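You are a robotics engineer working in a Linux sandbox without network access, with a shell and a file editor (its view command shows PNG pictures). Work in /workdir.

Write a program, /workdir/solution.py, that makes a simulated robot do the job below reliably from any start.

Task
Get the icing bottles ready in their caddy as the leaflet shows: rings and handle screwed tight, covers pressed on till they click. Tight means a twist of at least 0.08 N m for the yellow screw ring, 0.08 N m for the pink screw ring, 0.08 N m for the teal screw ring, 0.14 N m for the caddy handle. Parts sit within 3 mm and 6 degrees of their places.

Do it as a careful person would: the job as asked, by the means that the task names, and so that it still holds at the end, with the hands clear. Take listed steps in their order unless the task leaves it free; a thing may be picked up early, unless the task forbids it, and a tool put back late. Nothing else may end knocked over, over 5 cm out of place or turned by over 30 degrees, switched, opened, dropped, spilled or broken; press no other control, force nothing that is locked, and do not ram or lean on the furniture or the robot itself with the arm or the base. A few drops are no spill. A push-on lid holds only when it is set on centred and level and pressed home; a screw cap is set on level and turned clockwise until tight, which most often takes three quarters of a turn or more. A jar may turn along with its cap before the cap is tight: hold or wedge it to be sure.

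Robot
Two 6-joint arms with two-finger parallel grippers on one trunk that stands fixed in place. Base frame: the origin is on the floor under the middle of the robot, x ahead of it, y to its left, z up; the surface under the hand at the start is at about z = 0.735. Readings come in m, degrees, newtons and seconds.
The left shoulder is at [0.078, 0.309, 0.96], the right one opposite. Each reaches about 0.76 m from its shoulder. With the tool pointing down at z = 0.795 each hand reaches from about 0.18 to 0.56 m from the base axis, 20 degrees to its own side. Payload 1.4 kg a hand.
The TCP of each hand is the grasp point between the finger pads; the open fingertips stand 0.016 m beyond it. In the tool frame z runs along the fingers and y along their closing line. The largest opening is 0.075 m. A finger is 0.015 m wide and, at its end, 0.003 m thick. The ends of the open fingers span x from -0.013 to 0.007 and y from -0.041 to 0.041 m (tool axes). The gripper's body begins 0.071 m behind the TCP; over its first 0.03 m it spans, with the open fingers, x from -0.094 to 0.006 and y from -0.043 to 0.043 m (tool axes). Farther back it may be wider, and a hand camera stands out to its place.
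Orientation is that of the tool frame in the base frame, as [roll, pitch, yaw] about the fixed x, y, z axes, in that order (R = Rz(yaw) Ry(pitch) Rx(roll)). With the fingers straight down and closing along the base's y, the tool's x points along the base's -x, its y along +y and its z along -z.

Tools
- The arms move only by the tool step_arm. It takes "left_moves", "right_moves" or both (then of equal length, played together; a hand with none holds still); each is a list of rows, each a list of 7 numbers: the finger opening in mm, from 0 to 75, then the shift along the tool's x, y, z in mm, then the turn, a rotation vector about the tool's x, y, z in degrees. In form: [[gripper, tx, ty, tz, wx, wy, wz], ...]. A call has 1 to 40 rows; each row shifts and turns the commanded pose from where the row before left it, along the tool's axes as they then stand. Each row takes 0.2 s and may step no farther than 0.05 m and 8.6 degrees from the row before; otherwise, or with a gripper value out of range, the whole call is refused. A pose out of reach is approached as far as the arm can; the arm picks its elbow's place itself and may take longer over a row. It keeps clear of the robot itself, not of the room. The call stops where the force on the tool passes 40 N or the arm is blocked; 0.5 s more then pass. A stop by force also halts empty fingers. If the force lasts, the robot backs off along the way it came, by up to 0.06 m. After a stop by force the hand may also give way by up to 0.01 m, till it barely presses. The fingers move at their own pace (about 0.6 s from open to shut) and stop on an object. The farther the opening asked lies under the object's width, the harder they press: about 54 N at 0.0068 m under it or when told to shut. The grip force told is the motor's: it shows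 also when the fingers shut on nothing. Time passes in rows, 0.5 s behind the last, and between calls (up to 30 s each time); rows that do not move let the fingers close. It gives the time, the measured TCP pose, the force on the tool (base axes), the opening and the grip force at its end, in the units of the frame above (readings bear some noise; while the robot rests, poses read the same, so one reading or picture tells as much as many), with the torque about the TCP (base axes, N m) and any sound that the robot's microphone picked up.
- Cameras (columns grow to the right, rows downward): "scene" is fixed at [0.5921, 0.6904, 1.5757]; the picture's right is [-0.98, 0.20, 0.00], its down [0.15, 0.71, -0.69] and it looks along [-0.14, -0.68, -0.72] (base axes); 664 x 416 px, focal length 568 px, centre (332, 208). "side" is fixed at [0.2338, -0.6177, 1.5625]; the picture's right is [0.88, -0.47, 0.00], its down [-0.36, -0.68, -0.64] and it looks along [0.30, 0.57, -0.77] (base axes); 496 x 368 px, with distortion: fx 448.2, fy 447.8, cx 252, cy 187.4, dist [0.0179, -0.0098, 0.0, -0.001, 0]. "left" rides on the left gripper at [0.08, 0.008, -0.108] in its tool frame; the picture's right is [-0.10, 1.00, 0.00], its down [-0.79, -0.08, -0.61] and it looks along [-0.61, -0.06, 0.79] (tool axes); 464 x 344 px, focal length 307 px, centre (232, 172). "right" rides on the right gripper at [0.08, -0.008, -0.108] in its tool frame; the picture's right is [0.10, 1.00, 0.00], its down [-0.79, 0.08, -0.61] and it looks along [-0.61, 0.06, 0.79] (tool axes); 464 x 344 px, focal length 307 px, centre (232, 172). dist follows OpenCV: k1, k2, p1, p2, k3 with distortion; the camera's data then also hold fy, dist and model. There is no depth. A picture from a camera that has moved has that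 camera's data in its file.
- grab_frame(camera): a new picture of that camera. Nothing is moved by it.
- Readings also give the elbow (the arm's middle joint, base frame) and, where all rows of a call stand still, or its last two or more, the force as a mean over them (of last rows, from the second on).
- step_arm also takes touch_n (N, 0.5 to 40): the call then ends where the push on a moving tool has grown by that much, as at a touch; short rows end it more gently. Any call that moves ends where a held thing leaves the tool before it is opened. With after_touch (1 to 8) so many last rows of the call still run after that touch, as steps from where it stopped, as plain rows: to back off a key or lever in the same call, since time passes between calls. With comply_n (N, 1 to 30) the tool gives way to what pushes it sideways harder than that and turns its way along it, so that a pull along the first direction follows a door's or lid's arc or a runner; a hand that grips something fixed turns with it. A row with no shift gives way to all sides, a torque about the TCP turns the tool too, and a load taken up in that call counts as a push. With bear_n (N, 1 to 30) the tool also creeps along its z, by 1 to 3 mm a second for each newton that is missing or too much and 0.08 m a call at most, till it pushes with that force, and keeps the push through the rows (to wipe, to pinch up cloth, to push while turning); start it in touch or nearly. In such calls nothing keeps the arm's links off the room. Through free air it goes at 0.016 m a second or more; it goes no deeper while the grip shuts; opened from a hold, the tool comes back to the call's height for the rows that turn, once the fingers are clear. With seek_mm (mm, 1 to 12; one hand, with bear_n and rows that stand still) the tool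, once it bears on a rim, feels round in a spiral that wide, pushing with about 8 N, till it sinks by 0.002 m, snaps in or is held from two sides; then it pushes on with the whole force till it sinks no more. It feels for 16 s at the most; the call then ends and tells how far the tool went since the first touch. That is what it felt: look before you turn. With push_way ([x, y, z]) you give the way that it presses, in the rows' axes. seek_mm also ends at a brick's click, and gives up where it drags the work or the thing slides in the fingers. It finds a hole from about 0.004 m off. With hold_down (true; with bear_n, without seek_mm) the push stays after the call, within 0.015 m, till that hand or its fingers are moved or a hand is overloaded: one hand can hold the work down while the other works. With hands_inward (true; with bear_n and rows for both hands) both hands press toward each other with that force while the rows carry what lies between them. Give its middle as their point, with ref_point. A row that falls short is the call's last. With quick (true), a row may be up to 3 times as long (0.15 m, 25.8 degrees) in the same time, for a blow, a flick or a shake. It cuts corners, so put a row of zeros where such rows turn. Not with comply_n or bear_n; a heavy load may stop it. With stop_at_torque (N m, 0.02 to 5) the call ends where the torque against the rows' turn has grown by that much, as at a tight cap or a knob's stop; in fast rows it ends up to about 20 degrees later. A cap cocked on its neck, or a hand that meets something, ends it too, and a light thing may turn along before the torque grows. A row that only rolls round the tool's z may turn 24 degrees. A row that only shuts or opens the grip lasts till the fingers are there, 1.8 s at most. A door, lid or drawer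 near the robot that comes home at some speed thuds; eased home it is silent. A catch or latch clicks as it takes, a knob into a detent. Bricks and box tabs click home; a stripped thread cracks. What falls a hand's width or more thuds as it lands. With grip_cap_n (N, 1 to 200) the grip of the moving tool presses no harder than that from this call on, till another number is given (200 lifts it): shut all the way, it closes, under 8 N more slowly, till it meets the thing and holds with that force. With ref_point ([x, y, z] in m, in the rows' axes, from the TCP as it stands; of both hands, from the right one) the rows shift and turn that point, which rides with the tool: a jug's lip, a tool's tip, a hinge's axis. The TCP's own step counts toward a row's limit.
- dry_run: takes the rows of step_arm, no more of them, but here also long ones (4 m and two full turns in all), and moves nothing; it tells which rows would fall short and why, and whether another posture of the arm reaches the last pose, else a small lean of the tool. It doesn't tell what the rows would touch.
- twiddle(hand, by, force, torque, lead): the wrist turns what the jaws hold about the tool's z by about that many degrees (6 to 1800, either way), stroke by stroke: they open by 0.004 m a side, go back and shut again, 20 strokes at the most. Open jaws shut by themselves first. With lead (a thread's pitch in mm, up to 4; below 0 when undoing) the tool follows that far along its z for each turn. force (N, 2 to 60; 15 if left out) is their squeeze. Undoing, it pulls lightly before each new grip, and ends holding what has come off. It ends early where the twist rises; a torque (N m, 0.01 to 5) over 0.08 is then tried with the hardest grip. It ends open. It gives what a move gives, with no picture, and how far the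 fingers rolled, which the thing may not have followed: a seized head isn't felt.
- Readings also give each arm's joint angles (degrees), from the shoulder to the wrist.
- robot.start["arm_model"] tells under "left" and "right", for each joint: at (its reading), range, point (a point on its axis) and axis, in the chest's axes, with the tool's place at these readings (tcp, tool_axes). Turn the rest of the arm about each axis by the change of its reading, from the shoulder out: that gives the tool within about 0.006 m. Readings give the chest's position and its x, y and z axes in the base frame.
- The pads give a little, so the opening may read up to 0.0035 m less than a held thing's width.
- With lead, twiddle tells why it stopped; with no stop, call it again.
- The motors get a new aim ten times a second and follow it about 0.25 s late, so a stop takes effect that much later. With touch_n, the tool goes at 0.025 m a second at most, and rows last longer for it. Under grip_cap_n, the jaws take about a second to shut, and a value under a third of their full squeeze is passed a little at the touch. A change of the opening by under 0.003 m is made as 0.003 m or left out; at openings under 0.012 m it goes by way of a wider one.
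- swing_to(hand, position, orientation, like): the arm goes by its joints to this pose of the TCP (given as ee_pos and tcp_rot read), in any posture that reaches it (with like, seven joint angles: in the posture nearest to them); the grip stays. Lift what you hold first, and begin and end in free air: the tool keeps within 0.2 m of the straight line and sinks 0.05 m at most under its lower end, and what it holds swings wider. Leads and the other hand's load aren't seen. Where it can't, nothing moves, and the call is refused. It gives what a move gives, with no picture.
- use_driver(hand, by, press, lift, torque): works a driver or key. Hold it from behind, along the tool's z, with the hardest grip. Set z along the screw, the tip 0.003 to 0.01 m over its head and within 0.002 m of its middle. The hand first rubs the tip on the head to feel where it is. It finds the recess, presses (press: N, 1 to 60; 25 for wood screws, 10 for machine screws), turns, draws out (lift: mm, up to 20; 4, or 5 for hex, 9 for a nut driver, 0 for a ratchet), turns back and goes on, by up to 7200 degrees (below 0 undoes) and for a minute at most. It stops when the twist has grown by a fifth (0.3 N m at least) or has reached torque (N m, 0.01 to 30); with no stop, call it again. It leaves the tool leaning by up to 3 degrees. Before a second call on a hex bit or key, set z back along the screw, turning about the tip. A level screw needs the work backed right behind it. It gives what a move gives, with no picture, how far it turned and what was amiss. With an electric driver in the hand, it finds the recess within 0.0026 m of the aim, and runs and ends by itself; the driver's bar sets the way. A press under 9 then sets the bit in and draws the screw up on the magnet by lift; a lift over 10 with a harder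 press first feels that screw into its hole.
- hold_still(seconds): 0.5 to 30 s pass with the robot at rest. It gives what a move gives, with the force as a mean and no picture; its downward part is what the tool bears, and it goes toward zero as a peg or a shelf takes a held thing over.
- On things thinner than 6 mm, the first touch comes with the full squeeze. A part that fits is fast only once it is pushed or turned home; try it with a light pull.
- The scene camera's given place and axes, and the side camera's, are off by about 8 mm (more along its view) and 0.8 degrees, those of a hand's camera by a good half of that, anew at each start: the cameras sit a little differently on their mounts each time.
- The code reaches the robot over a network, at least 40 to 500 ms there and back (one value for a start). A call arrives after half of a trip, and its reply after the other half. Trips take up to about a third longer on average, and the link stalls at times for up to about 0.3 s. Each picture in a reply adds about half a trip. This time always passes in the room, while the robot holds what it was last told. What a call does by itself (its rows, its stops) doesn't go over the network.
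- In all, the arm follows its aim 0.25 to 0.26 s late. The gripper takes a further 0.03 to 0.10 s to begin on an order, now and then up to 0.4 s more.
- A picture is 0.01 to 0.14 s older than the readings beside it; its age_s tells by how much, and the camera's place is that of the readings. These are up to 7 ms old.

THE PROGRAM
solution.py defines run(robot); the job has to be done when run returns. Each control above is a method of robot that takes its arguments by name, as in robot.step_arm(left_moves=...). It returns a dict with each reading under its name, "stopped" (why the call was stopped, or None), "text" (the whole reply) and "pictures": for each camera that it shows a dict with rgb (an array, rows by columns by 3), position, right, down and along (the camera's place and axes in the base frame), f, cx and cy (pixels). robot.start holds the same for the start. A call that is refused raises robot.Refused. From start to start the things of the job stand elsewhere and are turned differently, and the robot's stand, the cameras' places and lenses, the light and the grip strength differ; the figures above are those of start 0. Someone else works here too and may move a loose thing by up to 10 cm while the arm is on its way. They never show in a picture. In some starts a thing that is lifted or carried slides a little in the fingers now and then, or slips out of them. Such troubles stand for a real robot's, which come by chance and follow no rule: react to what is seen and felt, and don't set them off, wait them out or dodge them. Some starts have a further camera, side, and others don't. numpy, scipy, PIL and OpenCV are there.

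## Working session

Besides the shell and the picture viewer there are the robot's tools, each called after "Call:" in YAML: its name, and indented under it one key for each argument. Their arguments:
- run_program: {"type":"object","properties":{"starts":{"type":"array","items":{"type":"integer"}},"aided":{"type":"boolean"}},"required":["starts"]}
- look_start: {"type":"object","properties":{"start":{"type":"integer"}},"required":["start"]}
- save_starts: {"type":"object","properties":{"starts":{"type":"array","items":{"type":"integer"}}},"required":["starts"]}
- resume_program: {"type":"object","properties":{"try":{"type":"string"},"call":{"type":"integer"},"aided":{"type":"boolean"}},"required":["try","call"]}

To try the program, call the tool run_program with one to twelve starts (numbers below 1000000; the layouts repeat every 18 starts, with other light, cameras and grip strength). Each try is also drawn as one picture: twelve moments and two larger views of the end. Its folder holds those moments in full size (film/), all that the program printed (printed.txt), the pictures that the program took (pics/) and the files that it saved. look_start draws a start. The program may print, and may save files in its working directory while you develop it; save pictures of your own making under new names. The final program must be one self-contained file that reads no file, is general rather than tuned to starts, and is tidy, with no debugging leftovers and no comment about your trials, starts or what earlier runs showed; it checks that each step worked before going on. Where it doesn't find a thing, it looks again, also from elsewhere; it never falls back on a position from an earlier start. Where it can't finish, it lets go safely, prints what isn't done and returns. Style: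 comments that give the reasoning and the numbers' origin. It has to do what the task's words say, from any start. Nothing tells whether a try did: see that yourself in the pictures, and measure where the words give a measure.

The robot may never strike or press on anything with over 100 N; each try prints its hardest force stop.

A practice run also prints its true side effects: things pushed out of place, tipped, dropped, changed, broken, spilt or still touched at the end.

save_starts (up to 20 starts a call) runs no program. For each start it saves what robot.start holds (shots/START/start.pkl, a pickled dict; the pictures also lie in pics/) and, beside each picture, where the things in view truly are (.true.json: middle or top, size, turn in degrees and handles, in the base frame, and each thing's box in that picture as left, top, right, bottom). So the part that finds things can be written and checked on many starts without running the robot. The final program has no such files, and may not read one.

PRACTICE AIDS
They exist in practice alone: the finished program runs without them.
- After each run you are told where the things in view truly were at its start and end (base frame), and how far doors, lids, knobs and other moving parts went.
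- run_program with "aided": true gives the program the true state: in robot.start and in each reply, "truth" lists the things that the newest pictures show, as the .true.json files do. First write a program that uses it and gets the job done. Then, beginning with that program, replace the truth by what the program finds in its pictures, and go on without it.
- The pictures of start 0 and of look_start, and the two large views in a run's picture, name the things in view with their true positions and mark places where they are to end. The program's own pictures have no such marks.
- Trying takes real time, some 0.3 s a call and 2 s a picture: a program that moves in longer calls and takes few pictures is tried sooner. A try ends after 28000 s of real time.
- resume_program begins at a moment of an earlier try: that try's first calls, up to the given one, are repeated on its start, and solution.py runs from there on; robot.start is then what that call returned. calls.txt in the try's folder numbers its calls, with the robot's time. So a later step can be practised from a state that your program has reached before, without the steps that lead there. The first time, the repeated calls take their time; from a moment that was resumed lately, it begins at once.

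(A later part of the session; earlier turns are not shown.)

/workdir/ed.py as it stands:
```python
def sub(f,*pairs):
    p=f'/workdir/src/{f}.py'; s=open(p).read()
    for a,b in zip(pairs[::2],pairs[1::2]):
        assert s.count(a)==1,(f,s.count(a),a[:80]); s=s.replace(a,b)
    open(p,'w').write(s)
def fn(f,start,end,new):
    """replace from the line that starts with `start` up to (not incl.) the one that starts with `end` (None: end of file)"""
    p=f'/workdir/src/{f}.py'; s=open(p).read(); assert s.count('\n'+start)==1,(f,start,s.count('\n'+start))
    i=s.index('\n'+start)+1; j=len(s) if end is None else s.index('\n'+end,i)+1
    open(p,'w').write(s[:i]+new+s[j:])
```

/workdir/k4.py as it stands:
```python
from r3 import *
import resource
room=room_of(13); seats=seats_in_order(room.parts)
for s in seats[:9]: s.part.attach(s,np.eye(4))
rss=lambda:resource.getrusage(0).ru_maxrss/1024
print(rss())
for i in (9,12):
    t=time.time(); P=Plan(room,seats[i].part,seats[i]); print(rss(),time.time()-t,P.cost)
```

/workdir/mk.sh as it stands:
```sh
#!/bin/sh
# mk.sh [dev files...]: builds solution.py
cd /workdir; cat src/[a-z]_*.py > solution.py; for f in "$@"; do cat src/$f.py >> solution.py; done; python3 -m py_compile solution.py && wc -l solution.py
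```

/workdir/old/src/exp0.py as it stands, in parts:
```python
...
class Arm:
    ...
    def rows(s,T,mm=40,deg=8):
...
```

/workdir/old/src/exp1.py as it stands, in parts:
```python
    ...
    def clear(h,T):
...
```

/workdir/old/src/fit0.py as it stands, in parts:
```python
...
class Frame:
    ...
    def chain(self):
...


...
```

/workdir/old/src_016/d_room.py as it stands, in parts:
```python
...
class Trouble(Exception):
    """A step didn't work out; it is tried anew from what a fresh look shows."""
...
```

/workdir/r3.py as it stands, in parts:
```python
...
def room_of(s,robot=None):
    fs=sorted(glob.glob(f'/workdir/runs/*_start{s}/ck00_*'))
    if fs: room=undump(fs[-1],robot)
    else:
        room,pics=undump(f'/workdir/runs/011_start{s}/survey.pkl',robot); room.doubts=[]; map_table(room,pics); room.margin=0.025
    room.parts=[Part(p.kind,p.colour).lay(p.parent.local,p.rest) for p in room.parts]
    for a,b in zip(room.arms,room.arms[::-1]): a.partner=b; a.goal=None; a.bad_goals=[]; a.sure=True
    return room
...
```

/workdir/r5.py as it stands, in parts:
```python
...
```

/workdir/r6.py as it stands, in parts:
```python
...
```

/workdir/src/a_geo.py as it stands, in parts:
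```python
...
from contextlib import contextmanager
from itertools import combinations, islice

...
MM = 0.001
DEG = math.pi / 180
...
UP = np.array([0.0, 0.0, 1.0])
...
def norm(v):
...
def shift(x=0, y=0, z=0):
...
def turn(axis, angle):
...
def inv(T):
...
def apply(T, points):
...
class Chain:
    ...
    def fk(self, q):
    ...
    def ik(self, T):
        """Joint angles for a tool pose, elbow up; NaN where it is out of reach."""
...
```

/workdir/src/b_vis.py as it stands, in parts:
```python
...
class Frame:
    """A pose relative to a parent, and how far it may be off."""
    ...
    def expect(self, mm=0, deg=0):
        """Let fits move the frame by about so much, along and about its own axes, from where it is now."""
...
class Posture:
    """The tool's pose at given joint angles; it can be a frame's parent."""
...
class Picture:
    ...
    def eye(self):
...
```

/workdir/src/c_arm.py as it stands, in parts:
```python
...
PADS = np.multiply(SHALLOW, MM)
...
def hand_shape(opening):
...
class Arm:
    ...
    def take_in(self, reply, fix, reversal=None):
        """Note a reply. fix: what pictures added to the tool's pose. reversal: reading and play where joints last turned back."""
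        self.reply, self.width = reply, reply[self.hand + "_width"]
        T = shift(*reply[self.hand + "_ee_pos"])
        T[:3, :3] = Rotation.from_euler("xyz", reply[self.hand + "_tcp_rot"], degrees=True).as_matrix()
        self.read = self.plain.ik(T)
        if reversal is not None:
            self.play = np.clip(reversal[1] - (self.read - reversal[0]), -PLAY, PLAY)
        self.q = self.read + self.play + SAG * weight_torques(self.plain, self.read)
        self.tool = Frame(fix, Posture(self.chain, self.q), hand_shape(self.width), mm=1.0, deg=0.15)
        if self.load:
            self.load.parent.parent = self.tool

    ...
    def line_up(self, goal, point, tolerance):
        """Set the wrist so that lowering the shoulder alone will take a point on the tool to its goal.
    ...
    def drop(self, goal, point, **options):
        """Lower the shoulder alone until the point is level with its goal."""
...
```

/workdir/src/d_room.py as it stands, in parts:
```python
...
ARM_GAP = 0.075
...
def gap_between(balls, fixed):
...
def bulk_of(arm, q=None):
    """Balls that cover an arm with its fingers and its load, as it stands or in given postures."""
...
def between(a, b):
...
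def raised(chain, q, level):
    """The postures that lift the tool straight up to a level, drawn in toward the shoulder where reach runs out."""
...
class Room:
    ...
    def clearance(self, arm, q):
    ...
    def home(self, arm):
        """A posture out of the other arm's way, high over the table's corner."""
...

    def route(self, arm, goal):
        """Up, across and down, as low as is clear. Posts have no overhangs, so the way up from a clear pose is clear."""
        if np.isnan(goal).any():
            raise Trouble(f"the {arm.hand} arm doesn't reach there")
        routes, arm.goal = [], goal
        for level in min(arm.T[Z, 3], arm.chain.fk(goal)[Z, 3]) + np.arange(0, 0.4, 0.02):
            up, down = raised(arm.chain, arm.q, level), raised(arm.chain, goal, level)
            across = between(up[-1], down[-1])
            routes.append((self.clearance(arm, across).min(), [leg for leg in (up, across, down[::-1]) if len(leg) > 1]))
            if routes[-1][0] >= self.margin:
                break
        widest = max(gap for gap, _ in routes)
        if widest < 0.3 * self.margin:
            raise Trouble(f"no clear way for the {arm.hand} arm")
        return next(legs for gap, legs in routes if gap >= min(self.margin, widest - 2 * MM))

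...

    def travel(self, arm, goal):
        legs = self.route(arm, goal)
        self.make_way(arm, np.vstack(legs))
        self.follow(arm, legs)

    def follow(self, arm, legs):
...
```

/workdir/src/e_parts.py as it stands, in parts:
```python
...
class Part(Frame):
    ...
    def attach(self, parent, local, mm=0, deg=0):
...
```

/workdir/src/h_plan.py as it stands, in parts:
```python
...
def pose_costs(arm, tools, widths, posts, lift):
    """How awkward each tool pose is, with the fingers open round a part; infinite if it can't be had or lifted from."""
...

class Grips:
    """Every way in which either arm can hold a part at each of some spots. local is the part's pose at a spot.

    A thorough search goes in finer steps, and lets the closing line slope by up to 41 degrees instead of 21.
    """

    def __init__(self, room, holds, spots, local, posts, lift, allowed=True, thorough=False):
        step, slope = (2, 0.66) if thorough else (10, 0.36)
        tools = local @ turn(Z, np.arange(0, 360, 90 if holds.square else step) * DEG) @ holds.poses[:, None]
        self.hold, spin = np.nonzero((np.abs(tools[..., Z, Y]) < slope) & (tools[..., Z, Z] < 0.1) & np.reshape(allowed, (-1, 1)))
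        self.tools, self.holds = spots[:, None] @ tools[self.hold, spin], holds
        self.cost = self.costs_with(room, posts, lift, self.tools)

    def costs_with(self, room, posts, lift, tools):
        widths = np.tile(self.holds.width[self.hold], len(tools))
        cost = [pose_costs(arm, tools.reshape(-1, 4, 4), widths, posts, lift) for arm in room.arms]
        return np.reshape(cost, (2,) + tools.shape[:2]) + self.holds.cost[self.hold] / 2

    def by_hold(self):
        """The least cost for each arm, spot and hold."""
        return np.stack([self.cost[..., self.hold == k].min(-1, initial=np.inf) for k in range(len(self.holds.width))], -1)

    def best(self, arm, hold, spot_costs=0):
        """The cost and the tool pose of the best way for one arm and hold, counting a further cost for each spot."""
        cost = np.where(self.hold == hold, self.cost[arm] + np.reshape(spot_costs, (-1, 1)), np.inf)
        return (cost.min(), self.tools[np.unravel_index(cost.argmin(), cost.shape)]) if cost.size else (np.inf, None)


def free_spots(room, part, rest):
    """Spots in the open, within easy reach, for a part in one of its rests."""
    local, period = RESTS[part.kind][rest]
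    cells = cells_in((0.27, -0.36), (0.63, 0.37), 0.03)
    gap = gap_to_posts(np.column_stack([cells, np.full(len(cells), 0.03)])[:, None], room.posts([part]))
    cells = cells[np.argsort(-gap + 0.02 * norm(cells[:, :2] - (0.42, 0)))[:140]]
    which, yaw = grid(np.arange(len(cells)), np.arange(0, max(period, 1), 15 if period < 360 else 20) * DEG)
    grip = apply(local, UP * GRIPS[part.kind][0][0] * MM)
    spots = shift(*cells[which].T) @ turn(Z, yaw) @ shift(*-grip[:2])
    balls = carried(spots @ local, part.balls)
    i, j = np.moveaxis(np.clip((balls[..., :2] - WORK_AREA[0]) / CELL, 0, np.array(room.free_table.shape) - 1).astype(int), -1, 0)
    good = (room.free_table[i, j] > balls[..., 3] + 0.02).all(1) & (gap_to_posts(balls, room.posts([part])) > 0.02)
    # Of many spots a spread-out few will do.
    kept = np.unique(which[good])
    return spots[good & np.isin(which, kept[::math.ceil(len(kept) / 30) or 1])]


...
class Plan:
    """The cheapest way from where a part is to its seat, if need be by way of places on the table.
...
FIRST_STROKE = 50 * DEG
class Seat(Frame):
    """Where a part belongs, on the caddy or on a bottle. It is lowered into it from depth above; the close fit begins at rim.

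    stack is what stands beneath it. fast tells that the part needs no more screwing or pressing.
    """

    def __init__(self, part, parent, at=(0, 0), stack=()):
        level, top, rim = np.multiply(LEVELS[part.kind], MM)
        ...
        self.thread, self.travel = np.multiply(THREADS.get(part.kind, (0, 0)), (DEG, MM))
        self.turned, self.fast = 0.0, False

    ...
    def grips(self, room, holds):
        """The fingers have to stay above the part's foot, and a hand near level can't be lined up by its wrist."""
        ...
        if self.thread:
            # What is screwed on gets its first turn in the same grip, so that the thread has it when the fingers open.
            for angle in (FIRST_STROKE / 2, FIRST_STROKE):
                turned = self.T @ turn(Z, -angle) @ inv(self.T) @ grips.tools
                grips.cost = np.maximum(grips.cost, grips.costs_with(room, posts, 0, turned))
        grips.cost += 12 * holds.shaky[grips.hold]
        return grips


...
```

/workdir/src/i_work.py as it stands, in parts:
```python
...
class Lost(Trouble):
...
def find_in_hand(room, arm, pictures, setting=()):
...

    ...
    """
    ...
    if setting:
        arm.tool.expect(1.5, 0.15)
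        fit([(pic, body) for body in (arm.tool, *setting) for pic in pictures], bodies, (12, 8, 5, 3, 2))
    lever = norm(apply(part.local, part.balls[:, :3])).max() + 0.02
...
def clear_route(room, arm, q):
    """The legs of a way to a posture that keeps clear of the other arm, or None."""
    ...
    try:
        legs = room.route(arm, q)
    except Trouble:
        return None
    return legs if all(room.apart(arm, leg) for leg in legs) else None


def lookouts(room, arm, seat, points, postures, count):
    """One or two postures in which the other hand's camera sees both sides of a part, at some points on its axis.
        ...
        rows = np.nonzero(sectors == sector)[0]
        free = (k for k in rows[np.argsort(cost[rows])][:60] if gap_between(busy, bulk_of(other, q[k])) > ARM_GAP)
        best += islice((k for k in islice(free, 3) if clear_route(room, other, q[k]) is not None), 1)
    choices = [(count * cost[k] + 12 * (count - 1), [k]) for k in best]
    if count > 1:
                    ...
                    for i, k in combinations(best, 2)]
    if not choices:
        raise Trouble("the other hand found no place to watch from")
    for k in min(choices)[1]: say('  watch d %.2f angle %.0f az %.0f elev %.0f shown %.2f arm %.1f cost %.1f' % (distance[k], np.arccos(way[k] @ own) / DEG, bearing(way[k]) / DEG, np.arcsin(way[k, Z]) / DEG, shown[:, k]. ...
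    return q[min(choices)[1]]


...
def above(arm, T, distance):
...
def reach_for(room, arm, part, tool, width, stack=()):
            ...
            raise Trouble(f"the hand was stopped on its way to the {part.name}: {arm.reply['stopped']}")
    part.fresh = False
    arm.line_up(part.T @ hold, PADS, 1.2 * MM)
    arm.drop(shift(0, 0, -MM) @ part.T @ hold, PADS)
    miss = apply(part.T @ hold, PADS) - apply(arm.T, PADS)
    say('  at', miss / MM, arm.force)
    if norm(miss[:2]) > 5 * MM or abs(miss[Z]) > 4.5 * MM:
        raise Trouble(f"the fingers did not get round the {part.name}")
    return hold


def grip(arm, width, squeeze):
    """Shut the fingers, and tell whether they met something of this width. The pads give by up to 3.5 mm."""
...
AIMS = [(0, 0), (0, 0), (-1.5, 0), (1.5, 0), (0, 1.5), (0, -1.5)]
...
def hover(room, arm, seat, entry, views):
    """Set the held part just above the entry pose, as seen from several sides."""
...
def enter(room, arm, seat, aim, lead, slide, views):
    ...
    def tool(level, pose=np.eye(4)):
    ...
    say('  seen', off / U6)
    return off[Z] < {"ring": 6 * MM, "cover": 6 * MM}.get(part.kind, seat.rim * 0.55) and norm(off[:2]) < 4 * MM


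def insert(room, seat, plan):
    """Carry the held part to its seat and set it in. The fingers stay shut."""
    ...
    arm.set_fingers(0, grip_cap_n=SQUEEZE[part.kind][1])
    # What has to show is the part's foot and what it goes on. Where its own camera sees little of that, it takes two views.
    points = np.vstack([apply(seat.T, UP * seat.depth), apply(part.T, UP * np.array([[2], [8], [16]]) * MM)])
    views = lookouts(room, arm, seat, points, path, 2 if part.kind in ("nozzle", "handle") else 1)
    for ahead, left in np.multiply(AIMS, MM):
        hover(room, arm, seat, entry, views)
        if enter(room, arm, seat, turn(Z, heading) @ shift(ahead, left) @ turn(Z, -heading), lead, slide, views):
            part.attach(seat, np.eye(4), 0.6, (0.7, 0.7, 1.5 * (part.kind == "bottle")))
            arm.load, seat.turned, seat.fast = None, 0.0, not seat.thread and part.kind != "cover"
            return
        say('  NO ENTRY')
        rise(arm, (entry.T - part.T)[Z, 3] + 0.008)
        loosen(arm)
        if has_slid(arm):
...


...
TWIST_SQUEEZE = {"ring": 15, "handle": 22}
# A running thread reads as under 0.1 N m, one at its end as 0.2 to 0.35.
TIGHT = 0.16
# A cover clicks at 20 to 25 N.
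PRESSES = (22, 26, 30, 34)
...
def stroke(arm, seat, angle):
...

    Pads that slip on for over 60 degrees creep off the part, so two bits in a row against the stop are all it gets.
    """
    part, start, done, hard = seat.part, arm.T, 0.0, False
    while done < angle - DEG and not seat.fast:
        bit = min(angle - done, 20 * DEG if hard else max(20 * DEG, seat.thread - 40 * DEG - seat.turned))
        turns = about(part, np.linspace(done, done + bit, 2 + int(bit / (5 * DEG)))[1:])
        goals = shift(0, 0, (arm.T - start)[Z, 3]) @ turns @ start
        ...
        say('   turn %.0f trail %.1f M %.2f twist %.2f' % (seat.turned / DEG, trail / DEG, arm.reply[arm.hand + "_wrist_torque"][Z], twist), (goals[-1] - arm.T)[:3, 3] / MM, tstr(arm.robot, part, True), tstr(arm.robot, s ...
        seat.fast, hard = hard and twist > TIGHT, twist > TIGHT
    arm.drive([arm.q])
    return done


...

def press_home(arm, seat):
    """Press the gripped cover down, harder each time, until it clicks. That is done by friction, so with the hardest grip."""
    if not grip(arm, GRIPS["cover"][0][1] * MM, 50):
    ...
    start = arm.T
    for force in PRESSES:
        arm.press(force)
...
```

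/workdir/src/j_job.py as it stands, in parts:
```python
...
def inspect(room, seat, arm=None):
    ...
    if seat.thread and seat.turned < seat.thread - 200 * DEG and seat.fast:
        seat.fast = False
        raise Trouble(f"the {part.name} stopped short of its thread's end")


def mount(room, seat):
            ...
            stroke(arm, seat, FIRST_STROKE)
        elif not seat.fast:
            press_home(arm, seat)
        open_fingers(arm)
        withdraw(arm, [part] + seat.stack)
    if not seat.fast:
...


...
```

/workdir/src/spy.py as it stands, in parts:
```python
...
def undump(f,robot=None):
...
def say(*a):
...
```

```bash
cd /workdir && cat > tmp/e1.py <<'EOF'
import sys; sys.path.insert(0,'/workdir')
from ed import *
sub('a_geo','from itertools import combinations, islice','from itertools import combinations, islice, product')
# 1 memory
fn('h_plan','class Grips:','def free_spots','''class Grips:
    """Every way in which either arm can hold a part at each of some spots. local is the part's pose at a spot.

    A thorough search goes in finer steps, and lets the closing line slope by up to 41 degrees instead of 21.
    """

    def __init__(self, room, holds, spots, local, posts, lift, allowed=True, thorough=False):
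        step, slope = (2, 0.66) if thorough else (10, 0.36)
        tools = local @ turn(Z, np.arange(0, 360, 90 if holds.square else step) * DEG) @ holds.poses[:, None]
        self.hold, spin = np.nonzero((np.abs(tools[..., Z, Y]) < slope) & (tools[..., Z, Z] < 0.1) & np.reshape(allowed, (-1, 1)))
        self.spots, self.tools, self.holds = spots, tools[self.hold, spin], holds
        self.cost = self.costs_at(room, spots, posts, lift)

    def costs_at(self, room, spots, posts, lift):
        """The cost for each arm, spot and way, worked out a few thousand at a time to spare memory."""
        shape, widths = (len(spots), len(self.hold)), self.holds.width[self.hold]
        cost = np.zeros((2,) + shape)
        for first in range(0, cost[0].size, 4000):
            spot, way = np.divmod(np.arange(first, min(first + 4000, cost[0].size)), shape[1])
            cost[:, spot, way] = [pose_costs(arm, spots[spot] @ self.tools[way], widths[way], posts, lift) for arm in room.arms]
        return cost + self.holds.cost[self.hold] / 2

    def by_hold(self):
        """The least cost for each arm, spot and hold."""
        return np.stack([self.cost[..., self.hold == k].min(-1, initial=np.inf) for k in range(len(self.holds.width))], -1)

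    def best(self, arm, hold, spot_costs=0):
        """The cost and the tool pose of the best way for one arm and hold, counting a further cost for each spot."""
        cost = np.where(self.hold == hold, self.cost[arm] + np.reshape(spot_costs, (-1, 1)), np.inf)
        if not cost.size:
            return np.inf, None
        spot, way = np.unravel_index(cost.argmin(), cost.shape)
        return cost[spot, way], self.spots[spot] @ self.tools[way]


''')
sub('h_plan','''            for angle in (FIRST_STROKE / 2, FIRST_STROKE):
                turned = self.T @ turn(Z, -angle) @ inv(self.T) @ grips.tools
                grips.cost = np.maximum(grips.cost, grips.costs_with(room, posts, 0, turned))
''','''            turned = grips.costs_at(room, self.T @ turn(Z, -FIRST_STROKE * np.array([0.5, 1])), posts, 0)
            grips.cost = np.maximum(grips.cost, turned.max(1, keepdims=True))
''',
'''    stack is what stands beneath it. fast tells that the part needs no more screwing or pressing.
''','''    stack is what stands beneath it. turned is how far the part has been screwed on, and pushed how much of that
    was against the thread's end. fast tells that it needs no more screwing or pressing.
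''',
'self.turned, self.fast = 0.0, False','self.turned, self.pushed, self.fast = 0.0, 0.0, False')
# 2 routes
s=open('/workdir/src/d_room.py').read()
i=s.index('    def route(self'); j=s.index('    def travel(self')
s=s[:i]+'''    def ways(self, arm, goal):
        """Ways up, across and down to a posture, shortest first: one lot that cross level, one that slope or bend toward home."""
        ends = np.array([arm.q, goal])
        heights = arm.chain.fk(ends)[:, Z, 3]
        up, down = (raised(arm.chain, q, heights.min() + 0.4) for q in ends)

        def legs(i, j, bend):
            a, b = up[:i + 1], down[:j + 1]
            via = (1 - bend) * (a[-1] + b[-1]) / 2 + bend * self.home(arm)
            return a, np.vstack([between(a[-1], via), between(via, b[-1])[1:]]), b[::-1]

        rises = np.ceil((heights.min() - heights) / 0.01 + np.arange(0, 40, 2)[:, None]).clip(0).astype(int)
        others = sorted(product(range(0, len(up), 4), range(0, len(down), 4), (0, 0.35, 0.7)), key=lambda way: np.dot(way, (1, 1, 40)))
        return (legs(i, j, 0) for i, j in rises), (legs(*way) for way in others)

    def route(self, arm, goal, shy=False):
        """The legs of the shortest clear way to a posture. With shy, it also keeps off the other arm as that stands.

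        Posts have no overhangs, so the way up from a clear pose is clear.
        """
        if np.isnan(goal).any():
            raise Trouble(f"the {arm.hand} arm doesn't reach there")
        routes, arm.goal = [(-1, None)], goal
        least = min(ARM_GAP, self.apart(arm, arm.q)) - 8 * MM
        for ways in self.ways(arm, goal):
            for legs in ways:
                gap = self.clearance(arm, legs[1]).min()
                if gap > routes[-1][0] and (not shy or self.apart(arm, np.vstack(legs)) > least):
                    routes.append((gap, [leg for leg in legs if len(leg) > 1]))
                    if gap >= self.margin:
                        return routes[-1][1]
            if routes[-1][0] > 0.6 * self.margin:
                break
        if routes[-1][0] < 0.3 * self.margin:
            raise Trouble(f"no clear way for the {arm.hand} arm")
        return next(legs for gap, legs in routes if gap >= routes[-1][0] - 2 * MM)

    def apart(self, arm, postures):
        """The least gap to the other arm in these postures."""
        return gap_between(bulk_of(arm, postures), bulk_of(arm.partner)).min()

    def make_way(self, arm, postures):
        if self.apart(arm, postures) < ARM_GAP:
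            self.follow(arm.partner, self.route(arm.partner, self.home(arm.partner)))

'''+s[j:]
open('/workdir/src/d_room.py','w').write(s)
sub('i_work','''        legs = room.route(arm, q)
    except Trouble:
        return None
    return legs if all(room.apart(arm, leg) for leg in legs) else None
''','''        return room.route(arm, q, shy=True)
    except Trouble:
        return None
''',
'''        free = (k for k in rows[np.argsort(cost[rows])][:60] if gap_between(busy, bulk_of(other, q[k])) > ARM_GAP)
        best += islice((k for k in islice(free, 3) if clear_route(room, other, q[k]) is not None), 1)
''','''        best += islice((k for k in rows[np.argsort(cost[rows])][:60] if gap_between(busy, bulk_of(other, q[k])) > ARM_GAP + 6 * MM), 1)
''',
'''    if not choices:
        raise Trouble("the other hand found no place to watch from")
    for k in min(choices)[1]: say(''','''    barred = set()
    for _, chosen in sorted(choices):
        if barred.isdisjoint(chosen):
            barred.update(k for k in chosen if clear_route(room, other, q[k]) is None)
        if barred.isdisjoint(chosen):
            for k in chosen: say(''',
'''    return q[min(choices)[1]]
''','''            return q[chosen]
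    raise Trouble("the other hand found no place to watch from")
''',
# 4 anchor
'        arm.tool.expect(1.5, 0.15)\n','        arm.tool.sigma[:3] = 1.5 * MM\n',
# 5
'seat.rim * 0.55) and norm(off[:2]) < 4 * MM','seat.rim * 0.55) and norm(off[:2]) < 7 * MM',
# 6
'''    part.fresh = False
    arm.line_up(part.T @ hold, PADS, 1.2 * MM)
    arm.drop(shift(0, 0, -MM) @ part.T @ hold, PADS)
    miss = apply(part.T @ hold, PADS) - apply(arm.T, PADS)
    say('  at', miss / MM, arm.force)
    if norm(miss[:2]) > 5 * MM or abs(miss[Z]) > 4.5 * MM:
        raise Trouble(f"the fingers did not get round the {part.name}")
    return hold
''','''    part.fresh = False
    # The shoulder now and then sticks or jumps by some millimetres; what it did wrong is allowed for the next time.
    for slack in np.array([3.2, 3.8, 4.5]) * MM:
        arm.line_up(part.T @ hold, PADS, 1.2 * MM)
        arm.drop(shift(0, 0, -MM) @ part.T @ hold, PADS, learn=True)
        miss = apply(part.T @ hold, PADS) - apply(arm.T, PADS)
        say('  at', miss / MM, arm.force)
        if norm(miss[:2]) < slack + MM and abs(miss[Z]) < (8 * MM if part.kind == "bottle" else slack):
            return hold
    raise Trouble(f"the fingers did not get round the {part.name}")
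''',
# 3
'''    # What has to show is the part's foot and what it goes on. Where its own camera sees little of that, it takes two views.
    points = np.vstack([apply(seat.T, UP * seat.depth), apply(part.T, UP * np.array([[2], [8], [16]]) * MM)])
    views = lookouts(room, arm, seat, points, path, 2 if part.kind in ("nozzle", "handle") else 1)
    for ahead, left in np.multiply(AIMS, MM):
        hover(room, arm, seat, entry, views)
''','''    # What has to show is the part's foot and what it goes on. For what the nozzle's cone guides, one view mostly does.
    points = np.vstack([apply(seat.T, UP * seat.depth), apply(part.T, UP * np.array([[2], [8], [16]]) * MM)])
    for attempt, (ahead, left) in enumerate(np.multiply(AIMS, MM)):
        views = lookouts(room, arm, seat, points, path, 1 if seat.depth > seat.rim and not attempt else 2)
        hover(room, arm, seat, entry, views)
''',
'''            arm.load, seat.turned, seat.fast = None, 0.0, not seat.thread and part.kind != "cover"
''','''            arm.load, seat.turned, seat.pushed, seat.fast = None, 0.0, 0.0, not seat.thread and part.kind != "cover"
''',
'''        say('  NO ENTRY')
''','''        say('  NO ENTRY')
        arm.partner.bad_goals += list(views)
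''',
# 7
'''    Pads that slip on for over 60 degrees creep off the part, so two bits in a row against the stop are all it gets.
    """
    part, start, done, hard = seat.part, arm.T, 0.0, False
    while done < angle - DEG and not seat.fast:
        bit = min(angle - done, 20 * DEG if hard else max(20 * DEG, seat.thread - 40 * DEG - seat.turned))
''','''    It counts as tight once the hand has gone on for two such bits against a hard twist. Pads that slip creep off
    the part, so the stroke ends when they begin to.
    """
    part, start, done, creeping = seat.part, arm.T, 0.0, False
    while done < angle - DEG and not seat.fast and not creeping:
        bit = min(angle - done, BIT if seat.pushed else max(BIT, seat.thread - 2 * BIT - seat.turned))
''',
'''        seat.fast, hard = hard and twist > TIGHT, twist > TIGHT
''','''        creeping = (seat.pushed or twist > TIGHT) and norm((goals[-1] - arm.T)[:2, 3]) > 3.5 * MM
        seat.pushed = seat.pushed + min(bit, BIT) if twist > TIGHT or creeping else 0.0
        seat.fast = seat.pushed > 1.7 * BIT
''',
'''# A running thread reads as under 0.1 N m, one at its end as 0.2 to 0.35.
TIGHT = 0.16
''','''# A running thread reads as up to 0.11 N m, one at its end as 0.2 to 0.4.
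TIGHT = 0.16
BIT = 20 * DEG
''',
# 8
'def press_home(arm, seat):','def press_home(arm, seat, forces):','    for force in PRESSES:','    for force in forces:')
sub('j_job','''        elif not seat.fast:
            press_home(arm, seat)
''','''        elif not seat.fast:
            # The carrying grip may lean, and then slides under the harder presses.
            press_home(arm, seat, PRESSES[:2])
''','''            press_home(arm, seat)
            open''','''            press_home(arm, seat, PRESSES)
            open''',
'''        seat.fast = False
''','''        seat.pushed, seat.fast = 0.0, False
''')
sub('c_arm','''        self.tool = Frame(fix, Posture(self.chain, self.q), hand_shape(self.width), mm=1.0, deg=0.15)
''','''        self.tool = Frame(np.eye(4), Posture(self.chain, self.q), hand_shape(self.width), mm=1.0, deg=0.15)
        self.tool.local = fix
''')
EOF
python3 tmp/e1.py && ./mk.sh spy go && python3 k4.py && cat > k5.py <<'EOF'
from r3 import *
for s in (1,10):
    room=undump(glob.glob(f'runs/018_start{s}/ck12_*')[0],None); seat=room.seats[0]; p=seat.part
    P=Plan(room,p,seat); a=P.arm
    a.q=raised(a.chain,a.chain.ik(P.tool),P.tool[2,3]+0.05)[-1]; a.tool=Frame(np.eye(4),Posture(a.chain,a.q)); a.load=p; a.width=P.width; a.opening=0
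    p.attach(Frame(shift(*PADS),a.tool),inv(shift(*PADS))@P.in_hand)
    P=Plan(room,p,seat); print(s,a.hand,P.rest,P.cost)
    goal=above(a,P.tool,seat.depth+0.018)[-1]; t=time.time()
    legs=room.route(a,goal); print(time.time()-t,[(len(l),room.clearance(a,l).min().round(3),a.chain.fk(l[-1])[:3,3].round(2).tolist()) for l in legs])
EOF
python3 k5.py
```

```text
2294 solution.py
89.44921875
135.6875 11.982405662536621 6.251470628278072
135.6875 3.7648444175720215 5.846971300655277
1 right None 3.0405199774515714
0.21863436698913574 [(5, np.float64(0.027), [0.34, 0.21, 0.85]), (51, np.float64(0.027), [0.43, 0.03, 1.18]), (25, np.float64(0.016), [0.43, 0.03, 0.95])]
10 left None 2.4596269029414786
0.10899186134338379 [(33, np.float64(0.029), [0.5, 0.05, 1.1]), (17, np.float64(0.016), [0.5, 0.05, 0.95])]
```

```bash
cd /workdir && (timeout 560 python3 r5.py 2 > tmp/o2.txt 2>&1 & timeout 560 python3 r5.py 13 > tmp/o13.txt 2>&1; wait); cat tmp/o2.txt tmp/o13.txt; grep -c . tmp/say2.txt; grep -E "TROUBLE|NO ENTRY|watch" tmp/say2.txt | head -60
```

```text
Done: every part is in its place, screwed tight or clicked on.
2280.8000000000966 812 76.9913980960846
Done: every part is in its place, screwed tight or clicked on.
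2144.800000000197 735 121.04978346824646
353
  watch d 0.36 angle 46 az -138 elev 22 shown 1.00 arm 0.0 cost 6.2
  watch d 0.30 angle 82 az -98 elev 16 shown 1.00 arm 0.0 cost 4.3
  watch d 0.30 angle 78 az -98 elev 16 shown 1.00 arm 0.0 cost 4.3
  watch d 0.30 angle 66 az -128 elev 10 shown 1.00 arm 0.0 cost 5.0
  watch d 0.30 angle 84 az -88 elev 22 shown 1.00 arm 0.0 cost 3.8
  watch d 0.30 angle 68 az -126 elev 6 shown 1.00 arm 0.0 cost 3.9
  watch d 0.33 angle 61 az -128 elev 16 shown 1.00 arm 0.0 cost 5.4
  watch d 0.27 angle 92 az -88 elev 10 shown 1.00 arm 0.0 cost 4.3
  watch d 0.27 angle 89 az -88 elev 10 shown 1.00 arm 0.0 cost 4.1
  watch d 0.33 angle 64 az -148 elev 16 shown 0.62 arm 0.0 cost 7.4
  watch d 0.30 angle 101 az -108 elev 16 shown 0.75 arm 0.0 cost 5.7
  watch d 0.27 angle 90 az -118 elev 10 shown 1.00 arm 0.0 cost 4.0
  watch d 0.36 angle 108 az -138 elev 16 shown 0.50 arm 0.0 cost 8.2
  watch d 0.36 angle 97 az -98 elev 16 shown 0.62 arm 0.0 cost 7.1
  watch d 0.36 angle 94 az -138 elev 17 shown 1.00 arm 0.0 cost 3.7
  watch d 0.30 angle 100 az 107 elev 10 shown 0.75 arm 0.0 cost 6.0
  watch d 0.33 angle 62 az 147 elev 16 shown 0.75 arm 0.0 cost 6.8
  watch d 0.30 angle 83 az 117 elev 16 shown 1.00 arm 0.0 cost 4.1
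  watch d 0.30 angle 84 az -108 elev 10 shown 1.00 arm 0.0 cost 4.4
  watch d 0.30 angle 80 az -98 elev 16 shown 1.00 arm 0.0 cost 4.3
  watch d 0.30 angle 82 az 157 elev 10 shown 1.00 arm 0.0 cost 4.6
  watch d 0.30 angle 69 az -88 elev 22 shown 1.00 arm 0.0 cost 4.5
  watch d 0.30 angle 92 az 147 elev 10 shown 0.88 arm 0.0 cost 5.3
  watch d 0.30 angle 90 az 147 elev 16 shown 1.00 arm 0.0 cost 4.4
  watch d 0.24 angle 81 az -108 elev 16 shown 0.88 arm 0.0 cost 4.3
  watch d 0.25 angle 74 az -108 elev 22 shown 1.00 arm 0.0 cost 2.7
  watch d 0.30 angle 97 az 107 elev 16 shown 0.75 arm 0.0 cost 5.8
  watch d 0.31 angle 94 az 107 elev 21 shown 1.00 arm 0.0 cost 3.1
  watch d 0.30 angle 97 az 117 elev 16 shown 0.75 arm 0.0 cost 5.6
  watch d 0.31 angle 91 az 117 elev 21 shown 1.00 arm 0.0 cost 3.1
  watch d 0.48 angle 90 az -157 elev 28 shown 0.88 arm 0.0 cost 6.8
  watch d 0.27 angle 90 az -88 elev 10 shown 0.88 arm 0.0 cost 5.0
  watch d 0.27 angle 90 az -88 elev 10 shown 1.00 arm 0.0 cost 4.4
  watch d 0.42 angle 74 az -138 elev 22 shown 1.00 arm 0.0 cost 5.6
  watch d 0.36 angle 75 az -88 elev 16 shown 1.00 arm 0.0 cost 5.2
  watch d 0.35 angle 88 az -87 elev 11 shown 1.00 arm 0.0 cost 3.8
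```

```bash
cd /workdir && (timeout 500 python3 r6.py 13 018_start13 4 2>&1 | tail -8 | cut -c1-200 & timeout 500 python3 r6.py 14 018_start14 12 2>&1 | tail -8 | cut -c1-200; wait); rm -rf old/src_019; cp -r src old/src_019; ./mk.sh spy go; du -sh runs; df -h /workdir | tail -1
```

```text
2294 solution.py
5.8G	runs
/dev/vda        252G  8.8G   73G  11% /
```

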